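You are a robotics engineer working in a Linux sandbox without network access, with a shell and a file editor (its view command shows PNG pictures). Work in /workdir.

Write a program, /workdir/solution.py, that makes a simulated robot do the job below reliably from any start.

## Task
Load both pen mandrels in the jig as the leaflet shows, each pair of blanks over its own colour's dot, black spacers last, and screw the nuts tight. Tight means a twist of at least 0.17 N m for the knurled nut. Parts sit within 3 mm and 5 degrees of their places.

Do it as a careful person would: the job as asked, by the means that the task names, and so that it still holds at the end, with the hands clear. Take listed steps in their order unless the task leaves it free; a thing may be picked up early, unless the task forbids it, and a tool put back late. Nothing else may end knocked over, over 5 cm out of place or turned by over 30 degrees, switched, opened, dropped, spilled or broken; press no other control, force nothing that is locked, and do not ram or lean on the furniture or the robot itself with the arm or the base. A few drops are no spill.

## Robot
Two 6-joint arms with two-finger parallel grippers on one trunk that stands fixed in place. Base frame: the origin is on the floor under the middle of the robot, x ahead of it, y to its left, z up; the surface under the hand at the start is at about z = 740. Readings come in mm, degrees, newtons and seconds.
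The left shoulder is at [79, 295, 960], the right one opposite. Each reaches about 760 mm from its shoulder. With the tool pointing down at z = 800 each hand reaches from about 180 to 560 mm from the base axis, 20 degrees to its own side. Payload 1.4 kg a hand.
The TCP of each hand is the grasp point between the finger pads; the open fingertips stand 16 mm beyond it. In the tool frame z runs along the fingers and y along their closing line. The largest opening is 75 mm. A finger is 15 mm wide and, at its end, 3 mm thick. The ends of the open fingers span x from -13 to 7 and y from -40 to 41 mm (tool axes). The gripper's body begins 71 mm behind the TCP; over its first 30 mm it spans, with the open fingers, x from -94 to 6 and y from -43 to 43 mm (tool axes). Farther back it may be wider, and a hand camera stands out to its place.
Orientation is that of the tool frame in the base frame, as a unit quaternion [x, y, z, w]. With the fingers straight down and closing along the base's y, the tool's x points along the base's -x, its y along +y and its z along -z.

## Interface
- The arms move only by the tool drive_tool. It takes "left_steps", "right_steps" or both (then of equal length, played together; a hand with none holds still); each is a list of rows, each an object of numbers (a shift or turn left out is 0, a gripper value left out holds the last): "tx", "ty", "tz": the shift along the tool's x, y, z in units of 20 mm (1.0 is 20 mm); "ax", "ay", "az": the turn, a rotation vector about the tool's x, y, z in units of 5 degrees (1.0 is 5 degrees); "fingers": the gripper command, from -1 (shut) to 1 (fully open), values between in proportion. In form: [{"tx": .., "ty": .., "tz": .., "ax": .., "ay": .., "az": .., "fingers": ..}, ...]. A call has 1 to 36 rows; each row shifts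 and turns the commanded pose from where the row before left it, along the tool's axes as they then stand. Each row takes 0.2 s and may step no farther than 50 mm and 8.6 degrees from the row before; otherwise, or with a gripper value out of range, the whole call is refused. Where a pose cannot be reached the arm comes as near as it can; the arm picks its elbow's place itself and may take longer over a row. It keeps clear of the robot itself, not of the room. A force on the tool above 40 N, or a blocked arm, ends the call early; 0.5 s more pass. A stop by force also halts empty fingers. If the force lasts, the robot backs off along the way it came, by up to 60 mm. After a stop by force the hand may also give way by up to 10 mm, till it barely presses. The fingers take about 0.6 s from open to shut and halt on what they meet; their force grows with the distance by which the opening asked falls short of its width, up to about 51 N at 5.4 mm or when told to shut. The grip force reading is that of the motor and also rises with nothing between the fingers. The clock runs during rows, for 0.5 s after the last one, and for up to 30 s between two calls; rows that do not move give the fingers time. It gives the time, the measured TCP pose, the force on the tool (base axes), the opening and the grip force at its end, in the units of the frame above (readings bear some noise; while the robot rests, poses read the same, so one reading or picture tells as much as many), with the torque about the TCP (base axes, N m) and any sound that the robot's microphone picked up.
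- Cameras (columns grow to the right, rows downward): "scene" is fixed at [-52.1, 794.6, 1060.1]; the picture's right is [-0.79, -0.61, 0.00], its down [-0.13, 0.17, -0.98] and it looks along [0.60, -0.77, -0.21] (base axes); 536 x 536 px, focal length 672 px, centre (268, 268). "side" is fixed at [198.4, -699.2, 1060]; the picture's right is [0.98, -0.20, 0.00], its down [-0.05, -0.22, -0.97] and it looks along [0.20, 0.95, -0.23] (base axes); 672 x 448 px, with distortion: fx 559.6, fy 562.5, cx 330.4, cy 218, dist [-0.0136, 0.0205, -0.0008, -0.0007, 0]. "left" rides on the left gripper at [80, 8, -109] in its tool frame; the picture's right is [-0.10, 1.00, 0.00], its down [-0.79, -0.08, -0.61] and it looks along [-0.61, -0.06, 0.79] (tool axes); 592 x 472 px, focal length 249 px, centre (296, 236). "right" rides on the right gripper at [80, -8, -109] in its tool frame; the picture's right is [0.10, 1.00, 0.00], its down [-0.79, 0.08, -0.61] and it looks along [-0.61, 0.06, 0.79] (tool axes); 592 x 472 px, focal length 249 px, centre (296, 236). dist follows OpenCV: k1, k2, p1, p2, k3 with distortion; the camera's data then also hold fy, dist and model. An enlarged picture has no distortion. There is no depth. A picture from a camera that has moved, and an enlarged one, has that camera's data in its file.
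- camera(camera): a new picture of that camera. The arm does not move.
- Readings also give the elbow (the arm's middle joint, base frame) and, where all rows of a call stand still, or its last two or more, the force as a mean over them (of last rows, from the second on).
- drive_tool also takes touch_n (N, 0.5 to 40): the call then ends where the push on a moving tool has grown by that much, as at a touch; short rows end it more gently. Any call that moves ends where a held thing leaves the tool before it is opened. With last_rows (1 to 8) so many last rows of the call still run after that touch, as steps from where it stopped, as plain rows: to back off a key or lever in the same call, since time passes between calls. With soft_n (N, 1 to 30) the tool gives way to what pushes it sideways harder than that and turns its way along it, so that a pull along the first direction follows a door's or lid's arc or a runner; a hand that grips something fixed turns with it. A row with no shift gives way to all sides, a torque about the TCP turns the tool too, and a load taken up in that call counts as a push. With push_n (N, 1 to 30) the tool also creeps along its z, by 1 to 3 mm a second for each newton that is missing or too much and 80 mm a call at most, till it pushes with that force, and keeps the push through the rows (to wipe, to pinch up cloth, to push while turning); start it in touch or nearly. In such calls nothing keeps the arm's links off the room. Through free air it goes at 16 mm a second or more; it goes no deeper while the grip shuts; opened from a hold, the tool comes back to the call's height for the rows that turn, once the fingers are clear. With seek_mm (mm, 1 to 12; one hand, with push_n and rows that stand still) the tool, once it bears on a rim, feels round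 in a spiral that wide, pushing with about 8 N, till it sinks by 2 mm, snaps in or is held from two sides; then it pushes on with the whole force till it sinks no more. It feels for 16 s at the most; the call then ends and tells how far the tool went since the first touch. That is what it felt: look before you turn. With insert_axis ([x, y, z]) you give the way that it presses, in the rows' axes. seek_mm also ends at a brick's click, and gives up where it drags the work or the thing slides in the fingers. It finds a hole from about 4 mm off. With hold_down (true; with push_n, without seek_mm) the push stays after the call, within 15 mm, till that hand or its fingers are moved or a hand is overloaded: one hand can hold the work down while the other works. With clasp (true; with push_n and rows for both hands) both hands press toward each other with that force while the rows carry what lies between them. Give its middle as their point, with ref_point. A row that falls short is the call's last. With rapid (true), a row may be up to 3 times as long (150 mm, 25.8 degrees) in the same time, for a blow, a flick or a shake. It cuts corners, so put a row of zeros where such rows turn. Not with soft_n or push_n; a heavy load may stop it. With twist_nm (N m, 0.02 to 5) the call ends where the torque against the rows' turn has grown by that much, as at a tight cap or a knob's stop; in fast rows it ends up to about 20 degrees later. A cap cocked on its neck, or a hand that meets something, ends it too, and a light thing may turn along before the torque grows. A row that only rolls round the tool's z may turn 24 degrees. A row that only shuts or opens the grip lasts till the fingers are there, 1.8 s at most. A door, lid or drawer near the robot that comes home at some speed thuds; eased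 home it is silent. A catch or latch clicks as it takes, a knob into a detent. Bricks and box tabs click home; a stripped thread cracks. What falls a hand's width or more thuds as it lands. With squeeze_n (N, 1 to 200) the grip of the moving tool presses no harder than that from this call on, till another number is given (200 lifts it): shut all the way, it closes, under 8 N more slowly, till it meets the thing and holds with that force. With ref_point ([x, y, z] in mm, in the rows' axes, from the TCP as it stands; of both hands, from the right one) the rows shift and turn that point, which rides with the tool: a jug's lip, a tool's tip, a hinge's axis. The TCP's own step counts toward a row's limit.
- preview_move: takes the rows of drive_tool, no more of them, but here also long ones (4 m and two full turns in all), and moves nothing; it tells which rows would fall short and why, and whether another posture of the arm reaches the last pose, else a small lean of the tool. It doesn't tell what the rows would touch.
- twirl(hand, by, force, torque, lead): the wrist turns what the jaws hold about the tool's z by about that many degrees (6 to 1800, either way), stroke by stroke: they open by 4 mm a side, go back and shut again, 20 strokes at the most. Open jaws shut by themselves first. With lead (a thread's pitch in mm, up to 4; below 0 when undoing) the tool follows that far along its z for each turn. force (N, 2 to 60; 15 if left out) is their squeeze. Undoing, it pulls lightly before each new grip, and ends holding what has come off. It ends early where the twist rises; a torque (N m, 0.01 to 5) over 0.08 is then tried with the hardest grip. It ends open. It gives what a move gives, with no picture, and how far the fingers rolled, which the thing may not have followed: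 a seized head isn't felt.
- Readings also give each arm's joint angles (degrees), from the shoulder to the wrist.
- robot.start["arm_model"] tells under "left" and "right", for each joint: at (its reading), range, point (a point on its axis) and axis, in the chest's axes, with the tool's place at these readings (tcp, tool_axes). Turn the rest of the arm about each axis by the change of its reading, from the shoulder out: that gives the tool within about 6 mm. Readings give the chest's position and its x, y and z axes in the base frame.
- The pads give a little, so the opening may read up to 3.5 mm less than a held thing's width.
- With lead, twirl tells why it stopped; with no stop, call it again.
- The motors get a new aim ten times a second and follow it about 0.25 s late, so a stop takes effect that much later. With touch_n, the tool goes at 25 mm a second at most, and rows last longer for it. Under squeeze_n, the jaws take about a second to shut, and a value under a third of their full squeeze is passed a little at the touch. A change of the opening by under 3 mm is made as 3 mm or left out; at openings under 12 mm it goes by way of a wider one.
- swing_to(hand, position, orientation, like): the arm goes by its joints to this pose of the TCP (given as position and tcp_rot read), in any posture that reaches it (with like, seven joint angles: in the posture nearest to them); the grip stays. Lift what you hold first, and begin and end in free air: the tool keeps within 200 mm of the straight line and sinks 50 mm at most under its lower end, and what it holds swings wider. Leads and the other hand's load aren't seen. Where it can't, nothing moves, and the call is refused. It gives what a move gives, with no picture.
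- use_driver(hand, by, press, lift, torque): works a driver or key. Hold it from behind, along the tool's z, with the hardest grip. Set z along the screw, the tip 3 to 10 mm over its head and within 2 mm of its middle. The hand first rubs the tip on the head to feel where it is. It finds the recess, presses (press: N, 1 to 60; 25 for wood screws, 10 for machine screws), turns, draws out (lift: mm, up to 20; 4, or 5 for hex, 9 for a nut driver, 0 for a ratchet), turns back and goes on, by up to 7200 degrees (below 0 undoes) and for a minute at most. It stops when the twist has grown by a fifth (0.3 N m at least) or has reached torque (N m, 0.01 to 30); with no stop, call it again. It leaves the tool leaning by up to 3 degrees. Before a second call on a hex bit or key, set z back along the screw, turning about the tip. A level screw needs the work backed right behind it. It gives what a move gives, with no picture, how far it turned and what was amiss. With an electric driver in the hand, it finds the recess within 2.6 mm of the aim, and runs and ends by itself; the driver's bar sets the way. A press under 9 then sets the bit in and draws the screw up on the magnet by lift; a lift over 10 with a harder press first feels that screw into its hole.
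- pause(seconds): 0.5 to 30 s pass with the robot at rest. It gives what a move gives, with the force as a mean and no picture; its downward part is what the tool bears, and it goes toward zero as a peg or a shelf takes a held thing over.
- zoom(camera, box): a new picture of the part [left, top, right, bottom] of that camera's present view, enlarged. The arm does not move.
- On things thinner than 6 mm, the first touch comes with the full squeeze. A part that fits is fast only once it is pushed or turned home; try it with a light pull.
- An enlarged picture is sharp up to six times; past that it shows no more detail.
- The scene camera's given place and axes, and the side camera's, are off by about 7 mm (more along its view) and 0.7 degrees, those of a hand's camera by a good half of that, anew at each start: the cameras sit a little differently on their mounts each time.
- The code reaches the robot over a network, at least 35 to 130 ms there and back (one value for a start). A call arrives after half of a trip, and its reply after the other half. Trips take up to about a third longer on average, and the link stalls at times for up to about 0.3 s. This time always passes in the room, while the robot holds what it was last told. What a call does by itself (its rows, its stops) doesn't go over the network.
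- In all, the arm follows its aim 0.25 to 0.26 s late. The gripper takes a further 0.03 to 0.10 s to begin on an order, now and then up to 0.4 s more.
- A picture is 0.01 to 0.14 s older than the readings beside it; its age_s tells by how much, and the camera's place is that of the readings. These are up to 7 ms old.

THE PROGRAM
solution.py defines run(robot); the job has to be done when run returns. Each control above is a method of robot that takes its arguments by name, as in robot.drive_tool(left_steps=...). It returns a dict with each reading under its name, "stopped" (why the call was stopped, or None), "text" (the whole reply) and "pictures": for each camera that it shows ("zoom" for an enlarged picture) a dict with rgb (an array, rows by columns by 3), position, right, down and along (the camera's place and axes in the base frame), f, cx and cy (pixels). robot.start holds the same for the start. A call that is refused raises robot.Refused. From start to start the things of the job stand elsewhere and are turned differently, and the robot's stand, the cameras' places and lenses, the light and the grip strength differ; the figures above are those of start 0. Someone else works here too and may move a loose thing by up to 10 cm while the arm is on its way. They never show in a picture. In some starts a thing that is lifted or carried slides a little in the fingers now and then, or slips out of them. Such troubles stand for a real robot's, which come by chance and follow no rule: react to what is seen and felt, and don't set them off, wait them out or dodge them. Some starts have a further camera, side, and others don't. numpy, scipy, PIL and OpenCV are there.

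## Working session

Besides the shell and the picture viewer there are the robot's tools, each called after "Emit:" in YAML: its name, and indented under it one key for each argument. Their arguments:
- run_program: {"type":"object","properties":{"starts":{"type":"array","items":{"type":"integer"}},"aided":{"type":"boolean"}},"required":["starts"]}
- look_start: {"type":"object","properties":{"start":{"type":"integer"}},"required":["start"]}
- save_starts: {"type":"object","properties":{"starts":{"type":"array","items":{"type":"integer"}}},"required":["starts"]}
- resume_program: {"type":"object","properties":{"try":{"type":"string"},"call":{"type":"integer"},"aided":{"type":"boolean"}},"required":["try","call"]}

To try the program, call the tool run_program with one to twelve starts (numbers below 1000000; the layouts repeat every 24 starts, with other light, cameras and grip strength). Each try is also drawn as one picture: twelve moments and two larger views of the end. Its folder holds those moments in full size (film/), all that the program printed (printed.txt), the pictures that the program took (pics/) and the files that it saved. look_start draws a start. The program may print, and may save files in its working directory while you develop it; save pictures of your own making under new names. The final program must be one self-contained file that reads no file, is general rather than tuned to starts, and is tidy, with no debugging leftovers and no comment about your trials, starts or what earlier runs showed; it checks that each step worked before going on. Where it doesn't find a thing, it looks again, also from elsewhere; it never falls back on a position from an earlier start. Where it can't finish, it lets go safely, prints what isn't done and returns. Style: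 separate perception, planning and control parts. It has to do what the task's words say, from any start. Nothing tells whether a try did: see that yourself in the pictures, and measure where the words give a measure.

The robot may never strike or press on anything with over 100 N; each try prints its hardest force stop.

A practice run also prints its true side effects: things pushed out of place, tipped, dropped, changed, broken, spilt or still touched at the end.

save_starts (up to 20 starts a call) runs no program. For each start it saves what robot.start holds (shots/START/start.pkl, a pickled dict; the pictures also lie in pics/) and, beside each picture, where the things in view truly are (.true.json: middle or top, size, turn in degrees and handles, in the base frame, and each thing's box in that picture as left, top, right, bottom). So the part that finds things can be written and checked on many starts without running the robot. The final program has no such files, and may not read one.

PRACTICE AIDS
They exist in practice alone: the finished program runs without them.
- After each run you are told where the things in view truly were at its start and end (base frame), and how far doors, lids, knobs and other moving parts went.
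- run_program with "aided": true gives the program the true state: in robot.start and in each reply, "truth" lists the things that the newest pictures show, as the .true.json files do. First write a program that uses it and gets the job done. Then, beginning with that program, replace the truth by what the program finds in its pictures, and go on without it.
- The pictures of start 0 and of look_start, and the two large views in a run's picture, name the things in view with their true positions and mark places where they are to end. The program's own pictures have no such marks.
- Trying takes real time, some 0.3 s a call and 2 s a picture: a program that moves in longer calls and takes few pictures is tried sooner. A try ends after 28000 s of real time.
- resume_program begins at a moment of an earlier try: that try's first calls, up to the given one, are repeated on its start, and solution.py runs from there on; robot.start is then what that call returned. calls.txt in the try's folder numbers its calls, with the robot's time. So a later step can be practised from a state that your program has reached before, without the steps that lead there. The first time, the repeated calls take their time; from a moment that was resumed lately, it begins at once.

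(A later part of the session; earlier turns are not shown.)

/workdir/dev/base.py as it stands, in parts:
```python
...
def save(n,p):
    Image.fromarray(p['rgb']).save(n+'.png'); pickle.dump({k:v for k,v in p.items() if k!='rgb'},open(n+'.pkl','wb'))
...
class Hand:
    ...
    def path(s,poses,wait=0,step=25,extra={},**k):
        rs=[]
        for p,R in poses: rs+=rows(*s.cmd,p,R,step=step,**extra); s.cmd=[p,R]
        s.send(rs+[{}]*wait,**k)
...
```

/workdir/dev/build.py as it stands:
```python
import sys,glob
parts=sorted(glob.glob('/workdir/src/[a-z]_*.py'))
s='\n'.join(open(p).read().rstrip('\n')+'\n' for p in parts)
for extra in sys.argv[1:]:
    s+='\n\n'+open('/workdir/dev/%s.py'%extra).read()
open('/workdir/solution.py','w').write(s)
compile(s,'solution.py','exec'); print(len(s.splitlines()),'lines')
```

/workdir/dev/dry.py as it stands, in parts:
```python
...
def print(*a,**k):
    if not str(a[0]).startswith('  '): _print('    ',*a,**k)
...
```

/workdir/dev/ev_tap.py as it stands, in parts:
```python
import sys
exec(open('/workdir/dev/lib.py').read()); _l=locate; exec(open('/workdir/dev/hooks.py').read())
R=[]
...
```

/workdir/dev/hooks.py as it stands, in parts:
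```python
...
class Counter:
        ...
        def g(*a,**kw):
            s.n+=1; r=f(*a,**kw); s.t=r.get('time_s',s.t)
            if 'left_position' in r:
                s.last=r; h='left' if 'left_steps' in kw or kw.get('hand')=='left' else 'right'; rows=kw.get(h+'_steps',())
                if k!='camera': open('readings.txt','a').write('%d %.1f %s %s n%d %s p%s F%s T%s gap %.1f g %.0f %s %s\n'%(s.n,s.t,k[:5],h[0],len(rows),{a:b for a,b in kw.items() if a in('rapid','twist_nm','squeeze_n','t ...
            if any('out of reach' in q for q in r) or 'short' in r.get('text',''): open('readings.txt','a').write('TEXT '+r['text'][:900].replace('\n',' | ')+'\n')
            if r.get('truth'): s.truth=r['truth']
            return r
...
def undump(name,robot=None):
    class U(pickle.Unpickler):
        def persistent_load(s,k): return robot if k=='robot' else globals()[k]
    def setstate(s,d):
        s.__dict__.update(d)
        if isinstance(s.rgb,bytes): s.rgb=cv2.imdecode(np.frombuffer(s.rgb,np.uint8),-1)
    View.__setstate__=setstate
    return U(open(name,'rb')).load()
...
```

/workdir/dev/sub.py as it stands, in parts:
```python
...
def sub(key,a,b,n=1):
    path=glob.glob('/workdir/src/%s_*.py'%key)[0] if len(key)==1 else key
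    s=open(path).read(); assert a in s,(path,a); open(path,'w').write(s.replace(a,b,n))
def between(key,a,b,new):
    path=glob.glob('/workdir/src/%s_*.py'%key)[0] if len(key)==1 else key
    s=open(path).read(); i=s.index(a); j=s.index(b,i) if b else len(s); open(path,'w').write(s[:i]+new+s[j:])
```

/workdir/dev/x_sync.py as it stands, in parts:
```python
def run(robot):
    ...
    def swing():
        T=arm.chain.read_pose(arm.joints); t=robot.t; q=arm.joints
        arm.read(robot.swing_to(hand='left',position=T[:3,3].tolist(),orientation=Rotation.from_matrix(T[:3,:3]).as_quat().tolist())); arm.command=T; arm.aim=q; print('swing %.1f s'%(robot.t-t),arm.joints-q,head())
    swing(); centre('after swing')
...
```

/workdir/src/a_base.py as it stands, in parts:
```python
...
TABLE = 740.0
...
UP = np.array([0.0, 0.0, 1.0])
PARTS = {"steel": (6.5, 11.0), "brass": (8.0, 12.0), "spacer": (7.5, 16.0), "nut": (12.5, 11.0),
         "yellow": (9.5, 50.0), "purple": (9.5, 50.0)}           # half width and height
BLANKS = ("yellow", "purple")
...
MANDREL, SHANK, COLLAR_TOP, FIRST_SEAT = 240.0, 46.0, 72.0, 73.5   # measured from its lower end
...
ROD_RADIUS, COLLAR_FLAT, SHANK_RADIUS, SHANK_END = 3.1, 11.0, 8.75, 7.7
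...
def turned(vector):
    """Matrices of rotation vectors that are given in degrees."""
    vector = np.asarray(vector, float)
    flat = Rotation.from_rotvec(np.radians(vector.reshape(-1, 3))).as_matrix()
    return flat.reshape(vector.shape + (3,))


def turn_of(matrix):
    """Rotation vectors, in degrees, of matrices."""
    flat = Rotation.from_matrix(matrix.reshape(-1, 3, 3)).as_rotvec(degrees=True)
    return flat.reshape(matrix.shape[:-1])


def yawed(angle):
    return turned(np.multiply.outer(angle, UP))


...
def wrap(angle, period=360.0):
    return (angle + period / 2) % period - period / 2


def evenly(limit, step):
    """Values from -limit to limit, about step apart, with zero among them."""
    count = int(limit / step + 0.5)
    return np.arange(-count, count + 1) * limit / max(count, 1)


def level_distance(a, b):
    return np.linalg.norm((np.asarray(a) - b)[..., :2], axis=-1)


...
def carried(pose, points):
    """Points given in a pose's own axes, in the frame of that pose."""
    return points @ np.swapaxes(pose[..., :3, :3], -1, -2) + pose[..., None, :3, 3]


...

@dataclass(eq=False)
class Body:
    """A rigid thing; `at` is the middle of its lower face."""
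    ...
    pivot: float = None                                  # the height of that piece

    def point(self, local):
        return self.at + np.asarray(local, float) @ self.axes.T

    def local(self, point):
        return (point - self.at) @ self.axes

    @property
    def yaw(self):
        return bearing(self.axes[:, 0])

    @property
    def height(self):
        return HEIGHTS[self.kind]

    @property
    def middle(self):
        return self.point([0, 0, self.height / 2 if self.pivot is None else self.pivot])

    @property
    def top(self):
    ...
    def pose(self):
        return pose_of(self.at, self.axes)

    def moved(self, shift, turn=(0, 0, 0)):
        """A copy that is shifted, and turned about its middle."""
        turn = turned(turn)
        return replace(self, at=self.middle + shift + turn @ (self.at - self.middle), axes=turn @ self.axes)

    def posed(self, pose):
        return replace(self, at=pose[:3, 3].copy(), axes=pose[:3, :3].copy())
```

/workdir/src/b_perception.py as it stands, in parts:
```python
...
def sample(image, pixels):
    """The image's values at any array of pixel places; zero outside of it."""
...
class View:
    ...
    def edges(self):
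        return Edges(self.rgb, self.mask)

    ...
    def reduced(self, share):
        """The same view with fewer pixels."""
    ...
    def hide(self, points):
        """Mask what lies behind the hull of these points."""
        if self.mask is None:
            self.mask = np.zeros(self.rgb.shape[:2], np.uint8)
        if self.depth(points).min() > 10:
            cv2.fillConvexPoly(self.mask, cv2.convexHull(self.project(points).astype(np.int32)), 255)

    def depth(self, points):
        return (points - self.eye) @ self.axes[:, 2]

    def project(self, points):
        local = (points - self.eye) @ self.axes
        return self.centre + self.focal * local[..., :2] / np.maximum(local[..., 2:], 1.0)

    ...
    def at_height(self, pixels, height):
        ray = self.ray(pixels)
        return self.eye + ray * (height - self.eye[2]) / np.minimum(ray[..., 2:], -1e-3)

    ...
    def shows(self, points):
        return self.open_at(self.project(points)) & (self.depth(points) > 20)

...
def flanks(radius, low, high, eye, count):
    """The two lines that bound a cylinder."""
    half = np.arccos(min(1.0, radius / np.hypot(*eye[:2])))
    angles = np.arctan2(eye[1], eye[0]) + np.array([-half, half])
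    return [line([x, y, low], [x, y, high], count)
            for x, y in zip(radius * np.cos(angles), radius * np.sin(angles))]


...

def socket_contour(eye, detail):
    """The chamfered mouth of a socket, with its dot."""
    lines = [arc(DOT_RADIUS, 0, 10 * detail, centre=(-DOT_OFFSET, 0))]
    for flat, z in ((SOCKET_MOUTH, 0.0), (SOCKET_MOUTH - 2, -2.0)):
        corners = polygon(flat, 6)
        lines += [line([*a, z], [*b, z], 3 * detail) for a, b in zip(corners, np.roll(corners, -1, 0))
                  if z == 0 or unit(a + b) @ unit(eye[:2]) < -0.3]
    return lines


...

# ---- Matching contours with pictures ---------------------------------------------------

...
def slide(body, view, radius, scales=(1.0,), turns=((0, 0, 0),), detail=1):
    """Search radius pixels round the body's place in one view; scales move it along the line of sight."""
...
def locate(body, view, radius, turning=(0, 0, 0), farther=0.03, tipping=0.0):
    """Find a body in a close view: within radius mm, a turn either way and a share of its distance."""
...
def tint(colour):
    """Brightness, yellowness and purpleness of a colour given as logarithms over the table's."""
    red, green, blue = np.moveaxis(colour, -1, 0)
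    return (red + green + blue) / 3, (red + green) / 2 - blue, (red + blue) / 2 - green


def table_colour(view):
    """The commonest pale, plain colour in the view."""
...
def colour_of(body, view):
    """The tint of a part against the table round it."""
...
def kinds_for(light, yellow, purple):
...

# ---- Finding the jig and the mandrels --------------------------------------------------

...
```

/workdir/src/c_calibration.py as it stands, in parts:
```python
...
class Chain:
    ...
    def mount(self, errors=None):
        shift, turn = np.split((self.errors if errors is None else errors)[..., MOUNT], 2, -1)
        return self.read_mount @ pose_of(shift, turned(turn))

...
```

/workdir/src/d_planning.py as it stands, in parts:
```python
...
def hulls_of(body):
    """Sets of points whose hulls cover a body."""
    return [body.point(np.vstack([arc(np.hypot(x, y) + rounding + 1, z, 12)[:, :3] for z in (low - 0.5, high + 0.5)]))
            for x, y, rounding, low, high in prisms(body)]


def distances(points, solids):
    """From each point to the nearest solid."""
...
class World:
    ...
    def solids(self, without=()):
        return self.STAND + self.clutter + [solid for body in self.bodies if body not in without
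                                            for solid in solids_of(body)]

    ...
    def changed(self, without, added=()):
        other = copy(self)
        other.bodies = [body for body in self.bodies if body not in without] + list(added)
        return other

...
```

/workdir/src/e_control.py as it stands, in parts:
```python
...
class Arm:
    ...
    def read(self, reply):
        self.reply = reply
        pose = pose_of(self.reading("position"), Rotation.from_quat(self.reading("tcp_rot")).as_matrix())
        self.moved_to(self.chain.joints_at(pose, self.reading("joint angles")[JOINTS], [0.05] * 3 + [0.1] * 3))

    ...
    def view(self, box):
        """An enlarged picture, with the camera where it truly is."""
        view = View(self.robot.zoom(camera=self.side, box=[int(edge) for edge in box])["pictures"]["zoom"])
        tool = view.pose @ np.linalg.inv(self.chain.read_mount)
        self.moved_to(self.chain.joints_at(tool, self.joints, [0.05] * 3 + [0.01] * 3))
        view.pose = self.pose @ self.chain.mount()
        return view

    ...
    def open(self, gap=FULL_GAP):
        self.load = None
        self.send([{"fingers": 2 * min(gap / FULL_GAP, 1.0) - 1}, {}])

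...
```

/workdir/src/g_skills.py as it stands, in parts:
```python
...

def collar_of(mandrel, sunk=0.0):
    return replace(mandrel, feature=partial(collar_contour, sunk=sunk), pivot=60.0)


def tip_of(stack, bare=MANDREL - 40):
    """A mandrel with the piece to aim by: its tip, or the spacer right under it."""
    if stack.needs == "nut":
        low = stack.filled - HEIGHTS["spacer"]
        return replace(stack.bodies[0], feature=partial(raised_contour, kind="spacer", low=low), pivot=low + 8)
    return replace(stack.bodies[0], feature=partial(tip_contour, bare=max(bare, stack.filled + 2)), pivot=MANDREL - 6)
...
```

```bash
cd /workdir; cp -r src /tmp/src_036; cat dev/sub.py dev/lib.py; cat > /tmp/p.py <<'E'
import sys; sys.path.insert(0,'/workdir/dev')
from sub import *
sub('b','''def socket_contour(eye, detail):''','''def rod_contour(eye, detail, low):
    """A piece of a mandrel's bare rod, as long as its hexagon."""
    return flanks(ROD_RADIUS, low, low + COLLAR_TOP - SHANK, eye, 10 * detail)


def socket_contour(eye, detail):''')
sub('b','''@dataclass
class Fix:''','''def find_collar(mandrel, pinch, hinge, view):
    """A held mandrel that may have slid through the pinch, and swung about the hinge through it."""
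    coarse, tried = view.reduced(min(1.0, 2.5 * view.depth(pinch) / view.focal)), []
    for held_at, swing in product(range(85, 170, 4), evenly(24, 6)):
        axes = turned(swing * hinge) @ mandrel.axes
        trial = replace(mandrel, at=pinch - held_at * axes[:, 2], axes=axes)
        if view.shows(trial.point([0, 0, SHANK])):
            hexagon = slide(replace(trial, feature=collar_contour), coarse, 6)
            tried.append(replace(hexagon, feature=mandrel.feature))
    best = sorted(tried, key=lambda trial: -trial.score)[:3]
    return max((locate(trial, view, 1.5, farther=0.0, tipping=2.5) for trial in best),
               key=lambda trial: trial.score, default=replace(mandrel, score=0.0))


@dataclass
class Fix:''')
E
python3 /tmp/p.py; python3 dev/build.py hooks x_full
cat > dev/ev_collar.py <<'E'
import sys
exec(open('/workdir/dev/lib.py').read()); _l=locate; exec(open('/workdir/dev/hooks.py').read()); locate=_l
for d in sys.argv[1:]:
    S=undump('/workdir/runs/%s/sees.pkl'%d); J=undump('/workdir/runs/%s/job.pkl'%d); ch=J.arms[0].chain; n=0; ref=None
    for _,k,body,f,v,a,kw in S:
        if body.kind!='mandrel' or body.feature is not shank_contour: continue
        tool=v.pose@np.linalg.inv(ch.mount()); ax=body.axes[:,2]; tcp=carried(tool,np.array([[-1.,0,3]]))[0]; s=(tcp-body.at)@ax
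        if a[0]==6: ref=body.posed(np.linalg.inv(tool)@body.pose)
        if a[0]==4 or ref is None: continue
        held=ref.posed(tool@ref.pose); pinch=held.point([0,0,held.local(tcp)[2]])
        if not v.shows(pinch-25*held.axes[:,2]): continue
        t=time.time(); g=find_collar(held,pinch,tool[:3,1],v)
        rod=slide(replace(held,feature=partial(rod_contour,low=SHANK),pivot=59),v.reduced(min(1,2.5*v.depth(pinch)/v.focal)),10,(.85,.92,1,1.08,1.17))
        print(d,k,'old %.2f'%f.score,'new %.2f'%g.score,'held at %.0f'%g.local(tcp)[2],'swing %.1f'%(turn_of(g.axes@held.axes.T)@tool[:3,1]),(g.at-f.at).round(1),'rod %.2f'%rod.score,'t %.1f'%(time.time()-t))
        n+=1
        if n>7: break
E
python3 dev/ev_collar.py 036_start7 036_start9 036_start10 036_start12 036_start16 036_start6 036_start14
```

```text
import glob
def sub(key,a,b,n=1):
    path=glob.glob('/workdir/src/%s_*.py'%key)[0] if len(key)==1 else key
    s=open(path).read(); assert a in s,(path,a); open(path,'w').write(s.replace(a,b,n))
def between(key,a,b,new):
    path=glob.glob('/workdir/src/%s_*.py'%key)[0] if len(key)==1 else key
    s=open(path).read(); i=s.index(a); j=s.index(b,i) if b else len(s); open(path,'w').write(s[:i]+new+s[j:])
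import glob,pickle,json,sys,time,os
from PIL import Image
for p in sorted(glob.glob('/workdir/src/[a-z]_*.py')): exec(compile(open(p).read(),p,'exec'))
np.set_printoptions(precision=2,suppress=True,linewidth=200)
def start(i): return pickle.load(open('/workdir/shots/%d/start.pkl'%i,'rb'))
def kind_of(n): return next((k for k in PARTS if k in n),'mandrel')
def things(i):
    th={}
    for f in glob.glob('/workdir/shots/%d/pics/*.true.json'%i):
        for t in json.load(open(f))['things']: th[(t['name'],tuple(t['centre']))]=t
    return list(th.values())
def load(f):
    c=pickle.load(open(f+'.pkl','rb')); c['rgb']=np.array(Image.open(f+'.png')); return c
def draw(view,pts,col=(0,255,0),img=None,k=1):
    img=cv2.resize(view.rgb,None,fx=k,fy=k,interpolation=cv2.INTER_CUBIC) if img is None else img
    for u in (view.project(pts)+.5)*k-.5:
        if np.abs(u).max()<1e4: cv2.circle(img,tuple(np.round(u*8).astype(int)),6,col,-1,cv2.LINE_AA,3)
    return img
2677 lines
036_start7 3 old 0.85 new 0.88 held at 106 swing 8.4 [-5.5  0.3 -0.1] rod 0.31 t 0.5
036_start7 6 old 0.79 new 0.80 held at 106 swing -0.9 [-0.4  0.8 -0. ] rod 0.55 t 0.4
036_start7 10 old 0.75 new 0.82 held at 105 swing 6.9 [-4.7  0.2 -0.7] rod 0.42 t 0.5
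036_start7 13 old 0.20 new 0.31 held at 129 swing -23.2 [ 19.3 -45.9  -7.7] rod 0.96 t 0.4
036_start7 14 old 0.22 new 0.29 held at 129 swing -25.4 [ 37.4 -41.4  -0.6] rod 0.94 t 0.4
036_start7 16 old 0.25 new 0.29 held at 129 swing -25.8 [ 35.6 -37.1  -1.5] rod 0.95 t 0.4
036_start7 18 old 0.26 new 0.29 held at 129 swing -22.9 [ 38.5 -42.6   6.1] rod 0.95 t 0.4
036_start7 20 old 0.29 new 0.28 held at 129 swing -22.9 [ 32.4 -27.1   6.1] rod 0.95 t 0.4
036_start9 3 old 0.29 new 0.15 held at 106 swing 10.0 [-10.5  -1.8  -1.6] rod 0.98 t 0.5
036_start9 4 old 0.32 new 0.20 held at 138 swing 22.9 [-57.9  10.3 -22.1] rod 0.99 t 0.4
036_start9 6 old 0.41 new 0.19 held at 105 swing 11.4 [-30.4   2.    3.2] rod 0.99 t 0.5
036_start9 8 old 0.21 new 0.18 held at 143 swing -22.7 [ 44.4 -33.   21.6] rod 0.98 t 0.5
036_start9 10 old 0.34 new 0.19 held at 144 swing -22.7 [ 39.  -27.   -7.1] rod 0.99 t 0.4
036_start9 12 old 0.26 new 0.18 held at 144 swing -22.4 [ 60.4 -22.5  29.3] rod 0.98 t 0.4
036_start9 14 old 0.51 new 0.38 held at 149 swing 16.2 [ 3.2 -2.1  3.4] rod 0.99 t 0.5
036_start9 20 old 0.63 new 0.64 held at 105 swing 0.3 [-0.1  0.4  0. ] rod 0.35 t 0.6
036_start10 10 old 0.81 new 0.81 held at 103 swing -0.3 [ 0.2 -0.  -0. ] rod 0.48 t 0.5
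036_start10 13 old 0.13 new 0.23 held at 112 swing 9.2 [-29.   -1.7  -6.1] rod 0.92 t 0.5
036_start10 14 old 0.25 new 0.25 held at 170 swing -11.2 [ 40.9  10.4 -60.4] rod 0.94 t 0.5
036_start10 16 old 0.35 new 0.23 held at 112 swing 8.5 [-37.6  20.9  -9.7] rod 0.94 t 0.5
036_start10 18 old 0.27 new 0.24 held at 128 swing -23.0 [44.6 11.7 30.6] rod 0.96 t 0.5
036_start10 20 old 0.27 new 0.24 held at 127 swing -23.2 [37.4 12.3 20.3] rod 0.96 t 0.5
036_start10 22 old 0.31 new 0.28 held at 170 swing -10.4 [ 39.2  12.1 -15.3] rod 0.95 t 0.5
036_start10 24 old 0.35 new 0.37 held at 132 swing -20.3 [79.9  2.5 27.5] rod 0.94 t 0.6
036_start12 3 old 0.81 new 0.83 held at 106 swing 1.8 [-1.  -0.3 -0.3] rod 0.32 t 0.5
036_start12 6 old 0.85 new 0.85 held at 106 swing 1.1 [-0.7  0.7 -0.3] rod 0.53 t 0.5
036_start12 10 old 0.86 new 0.86 held at 106 swing 0.6 [ 0.1  0.  -0. ] rod 0.46 t 0.6
036_start12 13 old 0.81 new 0.81 held at 106 swing 0.0 [-0.  0. -0.] rod 0.50 t 0.5
036_start16 13 old 0.88 new 0.88 held at 105 swing -0.1 [ 0. -0. -0.] rod 0.38 t 0.6
036_start16 16 old 0.80 new 0.80 held at 105 swing 0.2 [ 0.1 -0.  -0. ] rod 0.44 t 0.5
036_start16 20 old 0.85 new 0.85 held at 103 swing 0.2 [-0. -0. -0.] rod 0.52 t 0.5
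036_start16 23 old 0.14 new 0.30 held at 145 swing -27.8 [ 38.8 -37.6 -30.5] rod 0.98 t 0.5
036_start16 24 old 0.19 new 0.29 held at 147 swing -25.1 [ 34.6 -41.6 -33.5] rod 0.98 t 0.5
036_start16 26 old 0.24 new 0.28 held at 153 swing -25.7 [ 39.4 -45.8 -40.3] rod 0.98 t 0.4
036_start16 28 old 0.18 new 0.29 held at 148 swing -26.2 [ 35.4 -37.5  -8.2] rod 0.98 t 0.4
036_start16 30 old 0.21 new 0.29 held at 148 swing -25.6 [ 27.1 -27.9 -14. ] rod 0.98 t 0.4
036_start6 3 old 0.75 new 0.75 held at 103 swing -0.1 [-0.  0.  0.] rod 0.40 t 0.6
036_start6 6 old 0.73 new 0.73 held at 103 swing -0.0 [-0.  0. -0.] rod 0.32 t 0.5
036_start6 10 old 0.69 new 0.71 held at 101 swing -0.0 [-0.1 -0.   0.1] rod 0.51 t 0.6
036_start6 13 old 0.73 new 0.75 held at 102 swing 6.2 [-3.6  4.8 -0.6] rod 0.58 t 0.6
036_start14 3 old 0.81 new 0.81 held at 104 swing -0.1 [ 0. -0. -0.] rod 0.45 t 0.6
036_start14 6 old 0.75 new 0.75 held at 106 swing 0.0 [ 0.  0. -0.] rod 0.45 t 0.5
036_start14 10 old 0.73 new 0.74 held at 104 swing 0.1 [ 0.1  0.  -0.1] rod 0.54 t 0.5
036_start14 13 old 0.80 new 0.80 held at 104 swing 0.6 [ 0. -0. -0.] rod 0.52 t 0.6
```

```bash
cd /workdir; ls runs/036_start14/review* runs/036_start7/review*; cat > /tmp/p.py <<'E'
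import sys; sys.path.insert(0,'/workdir/dev')
from sub import *
between('b','def find_collar(','@dataclass\nclass Fix:','''def find_collar(mandrel, pinch, hinge, view):
    """A held mandrel that may have slid through the pinch, and swung about the hinge through it."""
    coarse, tried = view.reduced(min(1.0, 2.5 * view.depth(pinch) / view.focal)), []

    def merit(trial):
        return trial.score - 0.012 * np.linalg.norm(turn_of(trial.axes @ mandrel.axes.T))

    for held_at, swing in product(range(85, 170, 4), evenly(24, 6)):
        axes = turned(swing * hinge) @ mandrel.axes
        trial = replace(mandrel, at=pinch - held_at * axes[:, 2], axes=axes)
        if view.shows(trial.point([0, 0, SHANK])):
            tried.append(replace(slide(collar_of(trial), coarse, 6), feature=mandrel.feature))
    found = [locate(trial, view, 1.5, farther=0.0, tipping=2.0) for trial in sorted(tried, key=merit)[-3:]]
    return max(found, key=merit, default=replace(mandrel, score=0.0))


def shows_bare_rod(mandrel, pinch, view):
    """Whether the view shows nothing but rod far under the pinch."""
    low = mandrel.local(pinch)[2] - 76
    rod = replace(mandrel, feature=partial(rod_contour, low=low), pivot=low + 13)
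    return slide(rod, view.reduced(min(1.0, 2.5 * view.depth(pinch) / view.focal)), 14, 1 + evenly(0.24, 0.06)).score > 0.75


''')
sub('b','''# ---- Matching contours''','''def collar_of(mandrel, sunk=0.0):
    return replace(mandrel, feature=partial(collar_contour, sunk=sunk), pivot=60.0)


def shank_of(mandrel):
    return replace(mandrel, feature=shank_contour, pivot=45.0)


# ---- Matching contours''')
sub('g','''def collar_of(mandrel, sunk=0.0):
    return replace(mandrel, feature=partial(collar_contour, sunk=sunk), pivot=60.0)


''','')
E
python3 /tmp/p.py; cat > /tmp/t.py <<'E'
exec(open('/workdir/dev/lib.py').read()); _l=locate; exec(open('/workdir/dev/hooks.py').read())
ims=[]
for f,k in (('036_start14/review1.pkl',0),('036_start14/review1.pkl',4),('036_start7/review20.pkl',0),('036_start7/review20.pkl',3)):
    S=undump('/workdir/runs/'+f); ims.append(S[k].view.rgb[::-1,::-1])
Image.fromarray(np.vstack(ims)).save('/tmp/a.png')
E
python3 /tmp/t.py
```

```text
runs/036_start14/review1.pkl
runs/036_start14/review10.pkl
runs/036_start14/review11.pkl
runs/036_start14/review12.pkl
runs/036_start14/review13.pkl
runs/036_start14/review14.pkl
runs/036_start14/review15.pkl
runs/036_start14/review16.pkl
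runs/036_start14/review17.pkl
runs/036_start14/review18.pkl
runs/036_start14/review19.pkl
runs/036_start14/review2.pkl
runs/036_start14/review20.pkl
runs/036_start14/review3.pkl
runs/036_start14/review4.pkl
runs/036_start14/review7.pkl
runs/036_start14/review8.pkl
runs/036_start14/review9.pkl
runs/036_start7/review20.pkl
```

View /tmp/a.png

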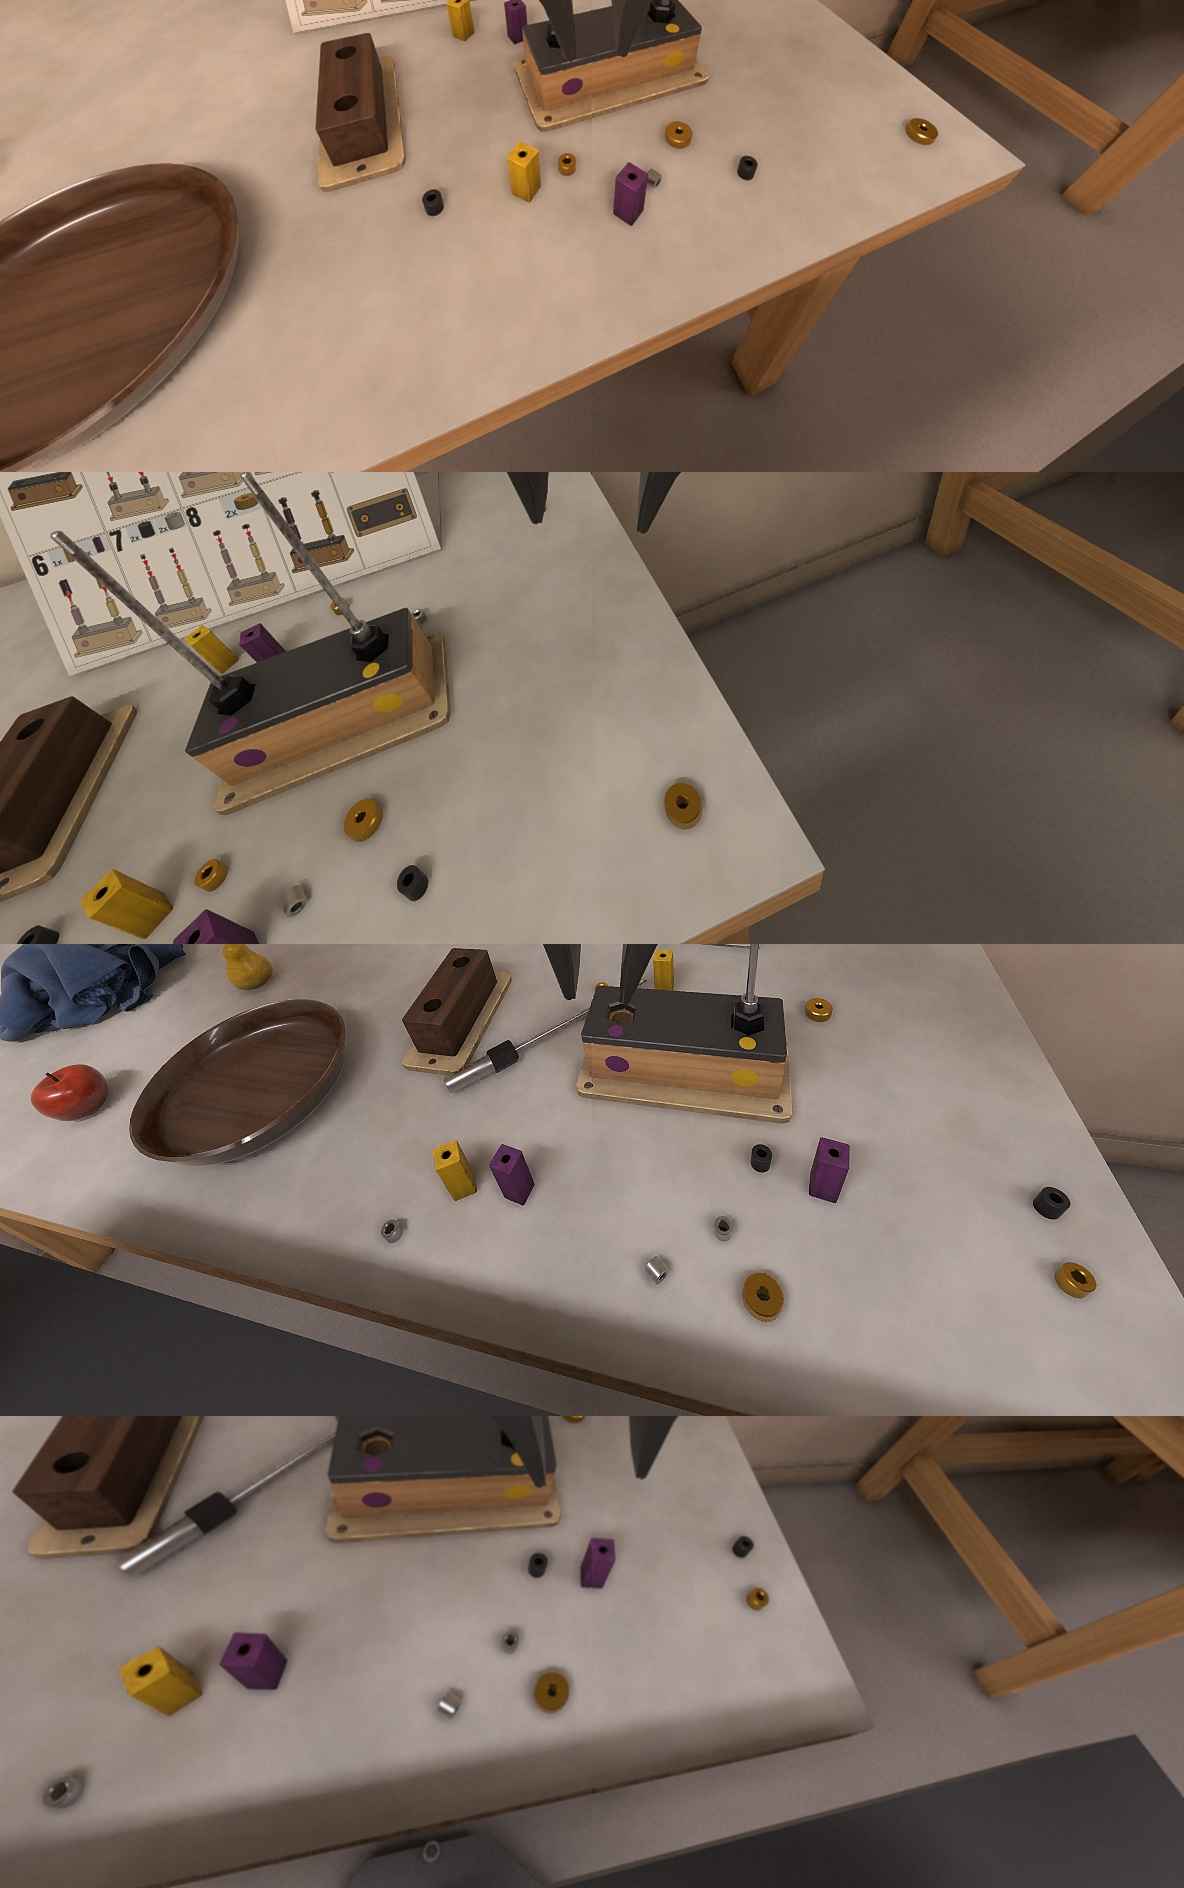

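```bash
cd /workdir; cat > /tmp/p.py <<'E'
import sys; sys.path.insert(0,'/workdir/dev')
from sub import *
sub('a','''    @property
    def height(self):''','''    @property
    def lying(self):
        return abs(self.axes[2, 2]) < 0.5

    @property
    def height(self):''')
sub('b','''# ---- Finding the jig and the mandrels''','''# ---- Finding a thing that has gone astray -----------------------------------------------

def find_patches(view):
    """The small things that stand out from the table in a view, as (pixel, kinds that they may be)."""
    ground = np.log(cv2.medianBlur(view.rgb, 81) + np.float32(20))
    contrast = np.abs(view.edges.colour - ground).max(-1) * (view.mask == 0)
    sharp = (view.edges.tensor[..., :2].sum(-1) > 4 * view.edges.noise) & (view.mask == 0)
    count, labels = cv2.connectedComponents(cv2.morphologyEx((contrast > 0.14).astype(np.uint8), cv2.MORPH_CLOSE, np.ones((5, 5))))
    table, patches = table_colour(view), []
    for label in np.flatnonzero(np.bincount(labels[sharp], minlength=count)[1:] > 25) + 1:
        rows, columns = np.nonzero(labels == label)
        pixel = np.average(np.c_[columns, rows], 0, contrast[rows, columns] ** 2)
        area = len(rows) * (view.depth(view.at_height(pixel, TABLE)) / view.focal) ** 2
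        light, yellow, purple = tint(sample(ground, pixel) - table)
        if 40 < area < 4000 and light > -0.6 and abs(yellow) < 0.2 and abs(purple) < 0.1:
            colours = (view.edges.colour - ground)[rows, columns]
            own = kinds_for(*tint(np.median(colours[contrast[rows, columns] >= np.median(contrast[rows, columns])], 0)))
            patches.append((pixel, own if set(own) - {"steel", "spacer"} else ("steel", "spacer", "mandrel")))
    return patches


def resting_poses(kind):
    """The ways in which a thing can rest at the origin of the table; one that lies has its y downward."""
    if kind == "mandrel":
        body, rest, angles = replace(shank_of(Body(kind, np.zeros(3))), pivot=59.0), COLLAR_FLAT, np.arange(0.0, 360, 8)
    else:
        body, rest, angles = Body(kind, np.zeros(3)), PARTS[kind][0], np.arange(0.0, 180, 10)
    lying = [body.moved(rest * UP - body.middle, turn_of(yawed(angle) @ turned([-90, 0, 0]))) for angle in angles]
    return lying + [body.moved(0.0, angle * UP) for angle in range(0, 90 if kind in BLANKS else kind in PARTS, 10)]


def identify(kind, view, place):
    """The likeliest pose of a thing of this kind that rests on the table, and is seen toward place."""
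    coarse, pixel, tried = view.reduced(min(1.0, 2 * view.depth(place) / view.focal)), view.project(place), []
    for body in resting_poses(kind):
        body = body.moved(view.at_height(pixel, TABLE + body.middle[2]) - body.middle)
        tried.append((slide(body, coarse, 20, detail=2), body.middle[2]))
    found = []
    for rough, height in sorted(tried, key=lambda pair: -pair[0].score)[:4]:
        body = locate(rough, view, 2, 6 * UP * (rough.lying or kind in BLANKS))
        rests = view.at_height(view.project(body.middle), height)
        found.append(body.moved(rests - body.middle))
        found[-1].score *= abs(view.depth(rests) / view.depth(body.middle) - 1) < 0.12
    best = max(found, key=lambda body: body.score)
    best.score *= kind == "mandrel" or kind in kinds_for(*colour_of(best, view)[:3])
    return best


# ---- Finding the jig and the mandrels''')
E
python3 /tmp/p.py; cat > dev/ev_stray.py <<'E'
import sys
exec(open('/workdir/dev/lib.py').read()); _l=locate; exec(open('/workdir/dev/hooks.py').read()); locate=_l
for d,r,lost in (('036_start14','review20',(391,61)),('036_start14','review17',(391,61)),('036_start7','review20',(250,-50))):
    S=undump('/workdir/runs/%s/%s.pkl'%(d,r)); J=undump('/workdir/runs/%s/job.pkl'%d); W=J.world
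    known=[b for b in W.bodies if level_distance(b.at,np.r_[lost,0])>20]
    for s in S[:8]:
        v=s.view; t=time.time()
        for b in known:
            for h in hulls_of(b): v.hide(h)
        P=find_patches(v); out=[]
        for px,k in P:
            p=v.at_height(px,TABLE+8)
            if level_distance(p,v.eye)<520 and p[0]>150:
                out.append('%s %s d%.0f'%(p[:2].round(),k[0],distances(p[None],W.changed([b for b in W.bodies if b not in known]).solids())[0]))
        print(d,'%.1f'%(time.time()-t),len(P),out)
S=undump('/workdir/runs/036_start14/sees.pkl')
for _,k,body,f,v,a,kw in S:
    if body.kind=='steel' and a[0]==9:
        t=time.time(); g=identify('steel',v,body.middle); print(k,body.at[:2].round(),'old %.2f new %.2f'%(f.score,g.score),g.lying,g.middle.round(1),'%.0f'%wrap(g.yaw,180),'%.1f'%(time.time()-t))
E
python3 dev/ev_stray.py
```

```text
036_start14 0.1 7 ['[ 283. -137.] steel d77', '[281. 216.] steel d120', '[ 356. -196.] steel d1', '[378. -21.] steel d2', '[ 477. -375.] steel d19', '[390.  60.] steel d42', '[441. 230.] steel d4']
036_start14 0.1 11 ['[440. 231.] steel d3', '[390.  61.] steel d43', '[378. -15.] steel d2', '[675. 300.] steel d39', '[ 312. -244.] steel d41', '[ 356. -193.] steel d2']
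036_start14 0.1 9 ['[ 352. -192.] steel d0', '[376. -22.] steel d-0', '[389.  60.] steel d43', '[ 484. -359.] steel d34', '[645. 273.] steel d8']
036_start14 0.1 10 ['[279.  67.] steel d118', '[ 346. -189.] steel d0', '[ 351. -215.] steel d2', '[ 369. -268.] steel d58', '[376. -29.] steel d4', '[389.  58.] steel d41', '[ 598. -342.] steel d120', '[ 595. -158.] steel d120', '[581. -53.] steel d10', '[ 611. -268.] steel d120']
036_start14 0.1 4 ['[379. -25.] steel d4', '[390.  59.] steel d41']
036_start14 0.1 7 ['[ 541. -268.] steel d120', '[377. -25.] steel d2', '[389.  59.] steel d41', '[256. 404.] steel d107']
036_start14 0.1 7 ['[380. -23.] steel d4', '[284. 204.] steel d120', '[391.  59.] steel d41', '[261. 457.] steel d84', '[442. 233.] steel d3']
036_start14 0.1 12 ['[276. 163.] steel d120', '[ 287. -250.] steel d63', '[440. 231.] steel d3', '[ 211. -478.] steel d80', '[389.  59.] steel d42', '[377. -27.] steel d3', '[ 347. -188.] steel d2', '[ 349. -216.] steel d2', '[598. -67.] steel d29']
036_start14 0.1 11 ['[ 282. -150.] steel d69', '[ 353. -196.] steel d-2', '[ 487. -462.] steel d35', '[ 486. -428.] steel d21', '[274. 314.] steel d120', '[ 486. -383.] steel d25', '[377. -27.] steel d4', '[375. -11.] steel d3', '[390.  60.] steel d42', '[656. -47.] steel d51']
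036_start14 0.1 10 ['[282. -66.] steel d91', '[441. 230.] steel d4', '[ 272. -132.] steel d89', '[389.  58.] steel d41', '[376. -28.] steel d3', '[ 355. -201.] steel d-3', '[ 482. -363.] steel d31', '[ 482. -388.] steel d18']
036_start14 0.1 7 ['[390.  60.] steel d42', '[ 636. -261.] steel d120', '[257. 427.] steel d96', '[442. 232.] steel d4', '[513. 379.] steel d14']
036_start14 0.1 11 ['[284. 152.] steel d120', '[443. 237.] steel d1', '[393.  62.] steel d42', '[379. -17.] steel d3', '[ 358. -195.] steel d3', '[ 355. -251.] steel d37', '[662. 285.] steel d26', '[ 491. -263.] steel d120']
036_start14 0.1 4 ['[379. -16.] steel d2', '[392.  62.] steel d42', '[441. 231.] steel d4']
036_start14 0.1 8 ['[377. -17.] steel d1', '[ 291. -246.] steel d57', '[ 354. -192.] steel d1', '[ 346. -256.] steel d42']
036_start14 0.1 8 ['[278. 342.] steel d110', '[ 244. -331.] steel d87', '[ 289. -239.] steel d54', '[374. -12.] steel d2', '[388.  62.] steel d44', '[438. 230.] steel d3', '[ 350. -188.] steel d3', '[ 365. -253.] steel d42']
036_start14 0.1 9 ['[395.  63.] steel d42', '[444. 239.] steel d3', '[379. -22.] steel d3', '[655. 263.] steel d19']
036_start7 0.1 14 ['[ 255. -107.] steel d-3', '[ 296. -286.] steel d5', '[ 309. -350.] steel d44', '[248. -45.] steel d50', '[211. 155.] steel d14', '[285. -79.] steel d2', '[238. 153.] steel d3', '[ 349. -289.] steel d4', '[305.  63.] steel d12', '[ 389. -361.] steel d67', '[ 344. -123.] steel d4', '[ 511. -152.] steel d3', '[608. -73.] steel d84']
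036_start7 0.1 12 ['[ 300. -289.] steel d2', '[ 345. -122.] steel d4', '[ 350. -293.] steel d1', '[395. 133.] steel d39', '[ 511. -153.] steel d2', '[ 662. -348.] steel d120']
036_start7 0.1 8 ['[ 510. -155.] steel d0', '[309.  61.] steel d16', '[242. 151.] steel d7', '[302. 111.] steel d12', '[397. 131.] steel d40', '[618. -60.] steel d85', '[387. 276.] steel d21']
036_start7 0.1 13 ['[238. 154.] steel d2', '[249. -45.] steel d49', '[ 257. -112.] steel d-3', '[ 230. -341.] steel d73', '[305.  64.] steel d12', '[288. -82.] steel d-1', '[ 301. -288.] steel d4', '[398. 132.] steel d40', '[ 344. -123.] steel d4', '[ 352. -292.] steel d3', '[ 466. -239.] steel d75', '[ 435. -449.] steel d120']
036_start7 0.1 16 ['[418. 122.] steel d51', '[ 359. -163.] steel d16', '[ 306. -284.] steel d9', '[ 355. -294.] steel d4', '[ 344. -343.] steel d36', '[521.  66.] steel d1', '[531.  18.] steel d14', '[ 519. -243.] steel d64', '[691. 190.] steel d120', '[ 527. -158.] steel d2', '[835. 147.] steel d120']
036_start7 0.2 20 ['[530.  19.] steel d15', '[528.  52.] steel d8', '[675. 231.] steel d120', '[ 304. -309.] brass d3', '[ 425. -167.] steel d28', '[ 296. -354.] steel d47', '[ 351. -316.] steel d9', '[841. 159.] steel d120', '[ 348. -349.] steel d42', '[571. -26.] brass d29', '[ 518. -222.] steel d43', '[ 526. -179.] brass d4', '[835.  77.] brass d120', '[615. -89.] steel d100', '[ 839. -108.] steel d120']
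15 [ 461. -171.] old 0.86 new 0.86 False [ 459.2 -171.6  745.5] 0 0.3
28 [434.  91.] old 0.83 new 0.83 False [433.9  93.4 745.5] 0 0.4
33 [391.  61.] old 0.45 new 0.53 True [394.9  55.3 746.5] -63 0.3
34 [391.  60.] old 0.29 new 0.77 True [390.5  63.1 746.5] -61 0.3
35 [ 711. -185.] old 0.80 new 0.80 False [ 701.7 -187.8  745.5] 0 0.3
40 [390. -99.] old 0.78 new 0.78 False [389.4 -99.  745.5] 0 0.4
198 [391.  62.] old 0.22 new 0.80 True [388.6  59.4 746.5] -61 0.4
199 [392.  62.] old 0.61 new 0.79 True [388.6  64.4 746.5] -61 0.4
203 [391.  61.] old 0.23 new 0.85 True [387.6  60.7 746.5] -61 0.3
204 [392.  61.] old 0.28 new 0.86 True [390.6  59.2 746.5] -61 0.3
205 [392.  61.] old 0.23 new 0.73 True [387.5  62.9 746.5] -61 0.3
206 [391.  62.] old 0.44 new 0.84 True [389.7  65.7 746.5] -61 0.3
207 [392.  61.] old 0.24 new 0.75 True [387.5  62.5 746.5] -61 0.4
208 [391.  61.] old 0.20 new 0.84 True [388.7  61.1 746.5] -61 0.3
209 [391.  61.] old 0.28 new 0.82 True [388.8  60.9 746.5] -61 0.3
210 [391.  62.] old 0.39 new 0.70 True [387.3  65.6 746.5] -61 0.4
211 [605. -26.] old 0.75 new 0.00 True [616.1  10.7 746.5] 53 0.4
212 [392.  61.] old 0.21 new 0.82 True [388.3  59.3 746.5] -61 0.3
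213 [392.  60.] old 0.59 new 0.75 True [388.8  64.2 746.5] -61 0.4
217 [391.  62.] old 0.23 new 0.84 True [387.3  60.5 746.5] -61 0.3
```

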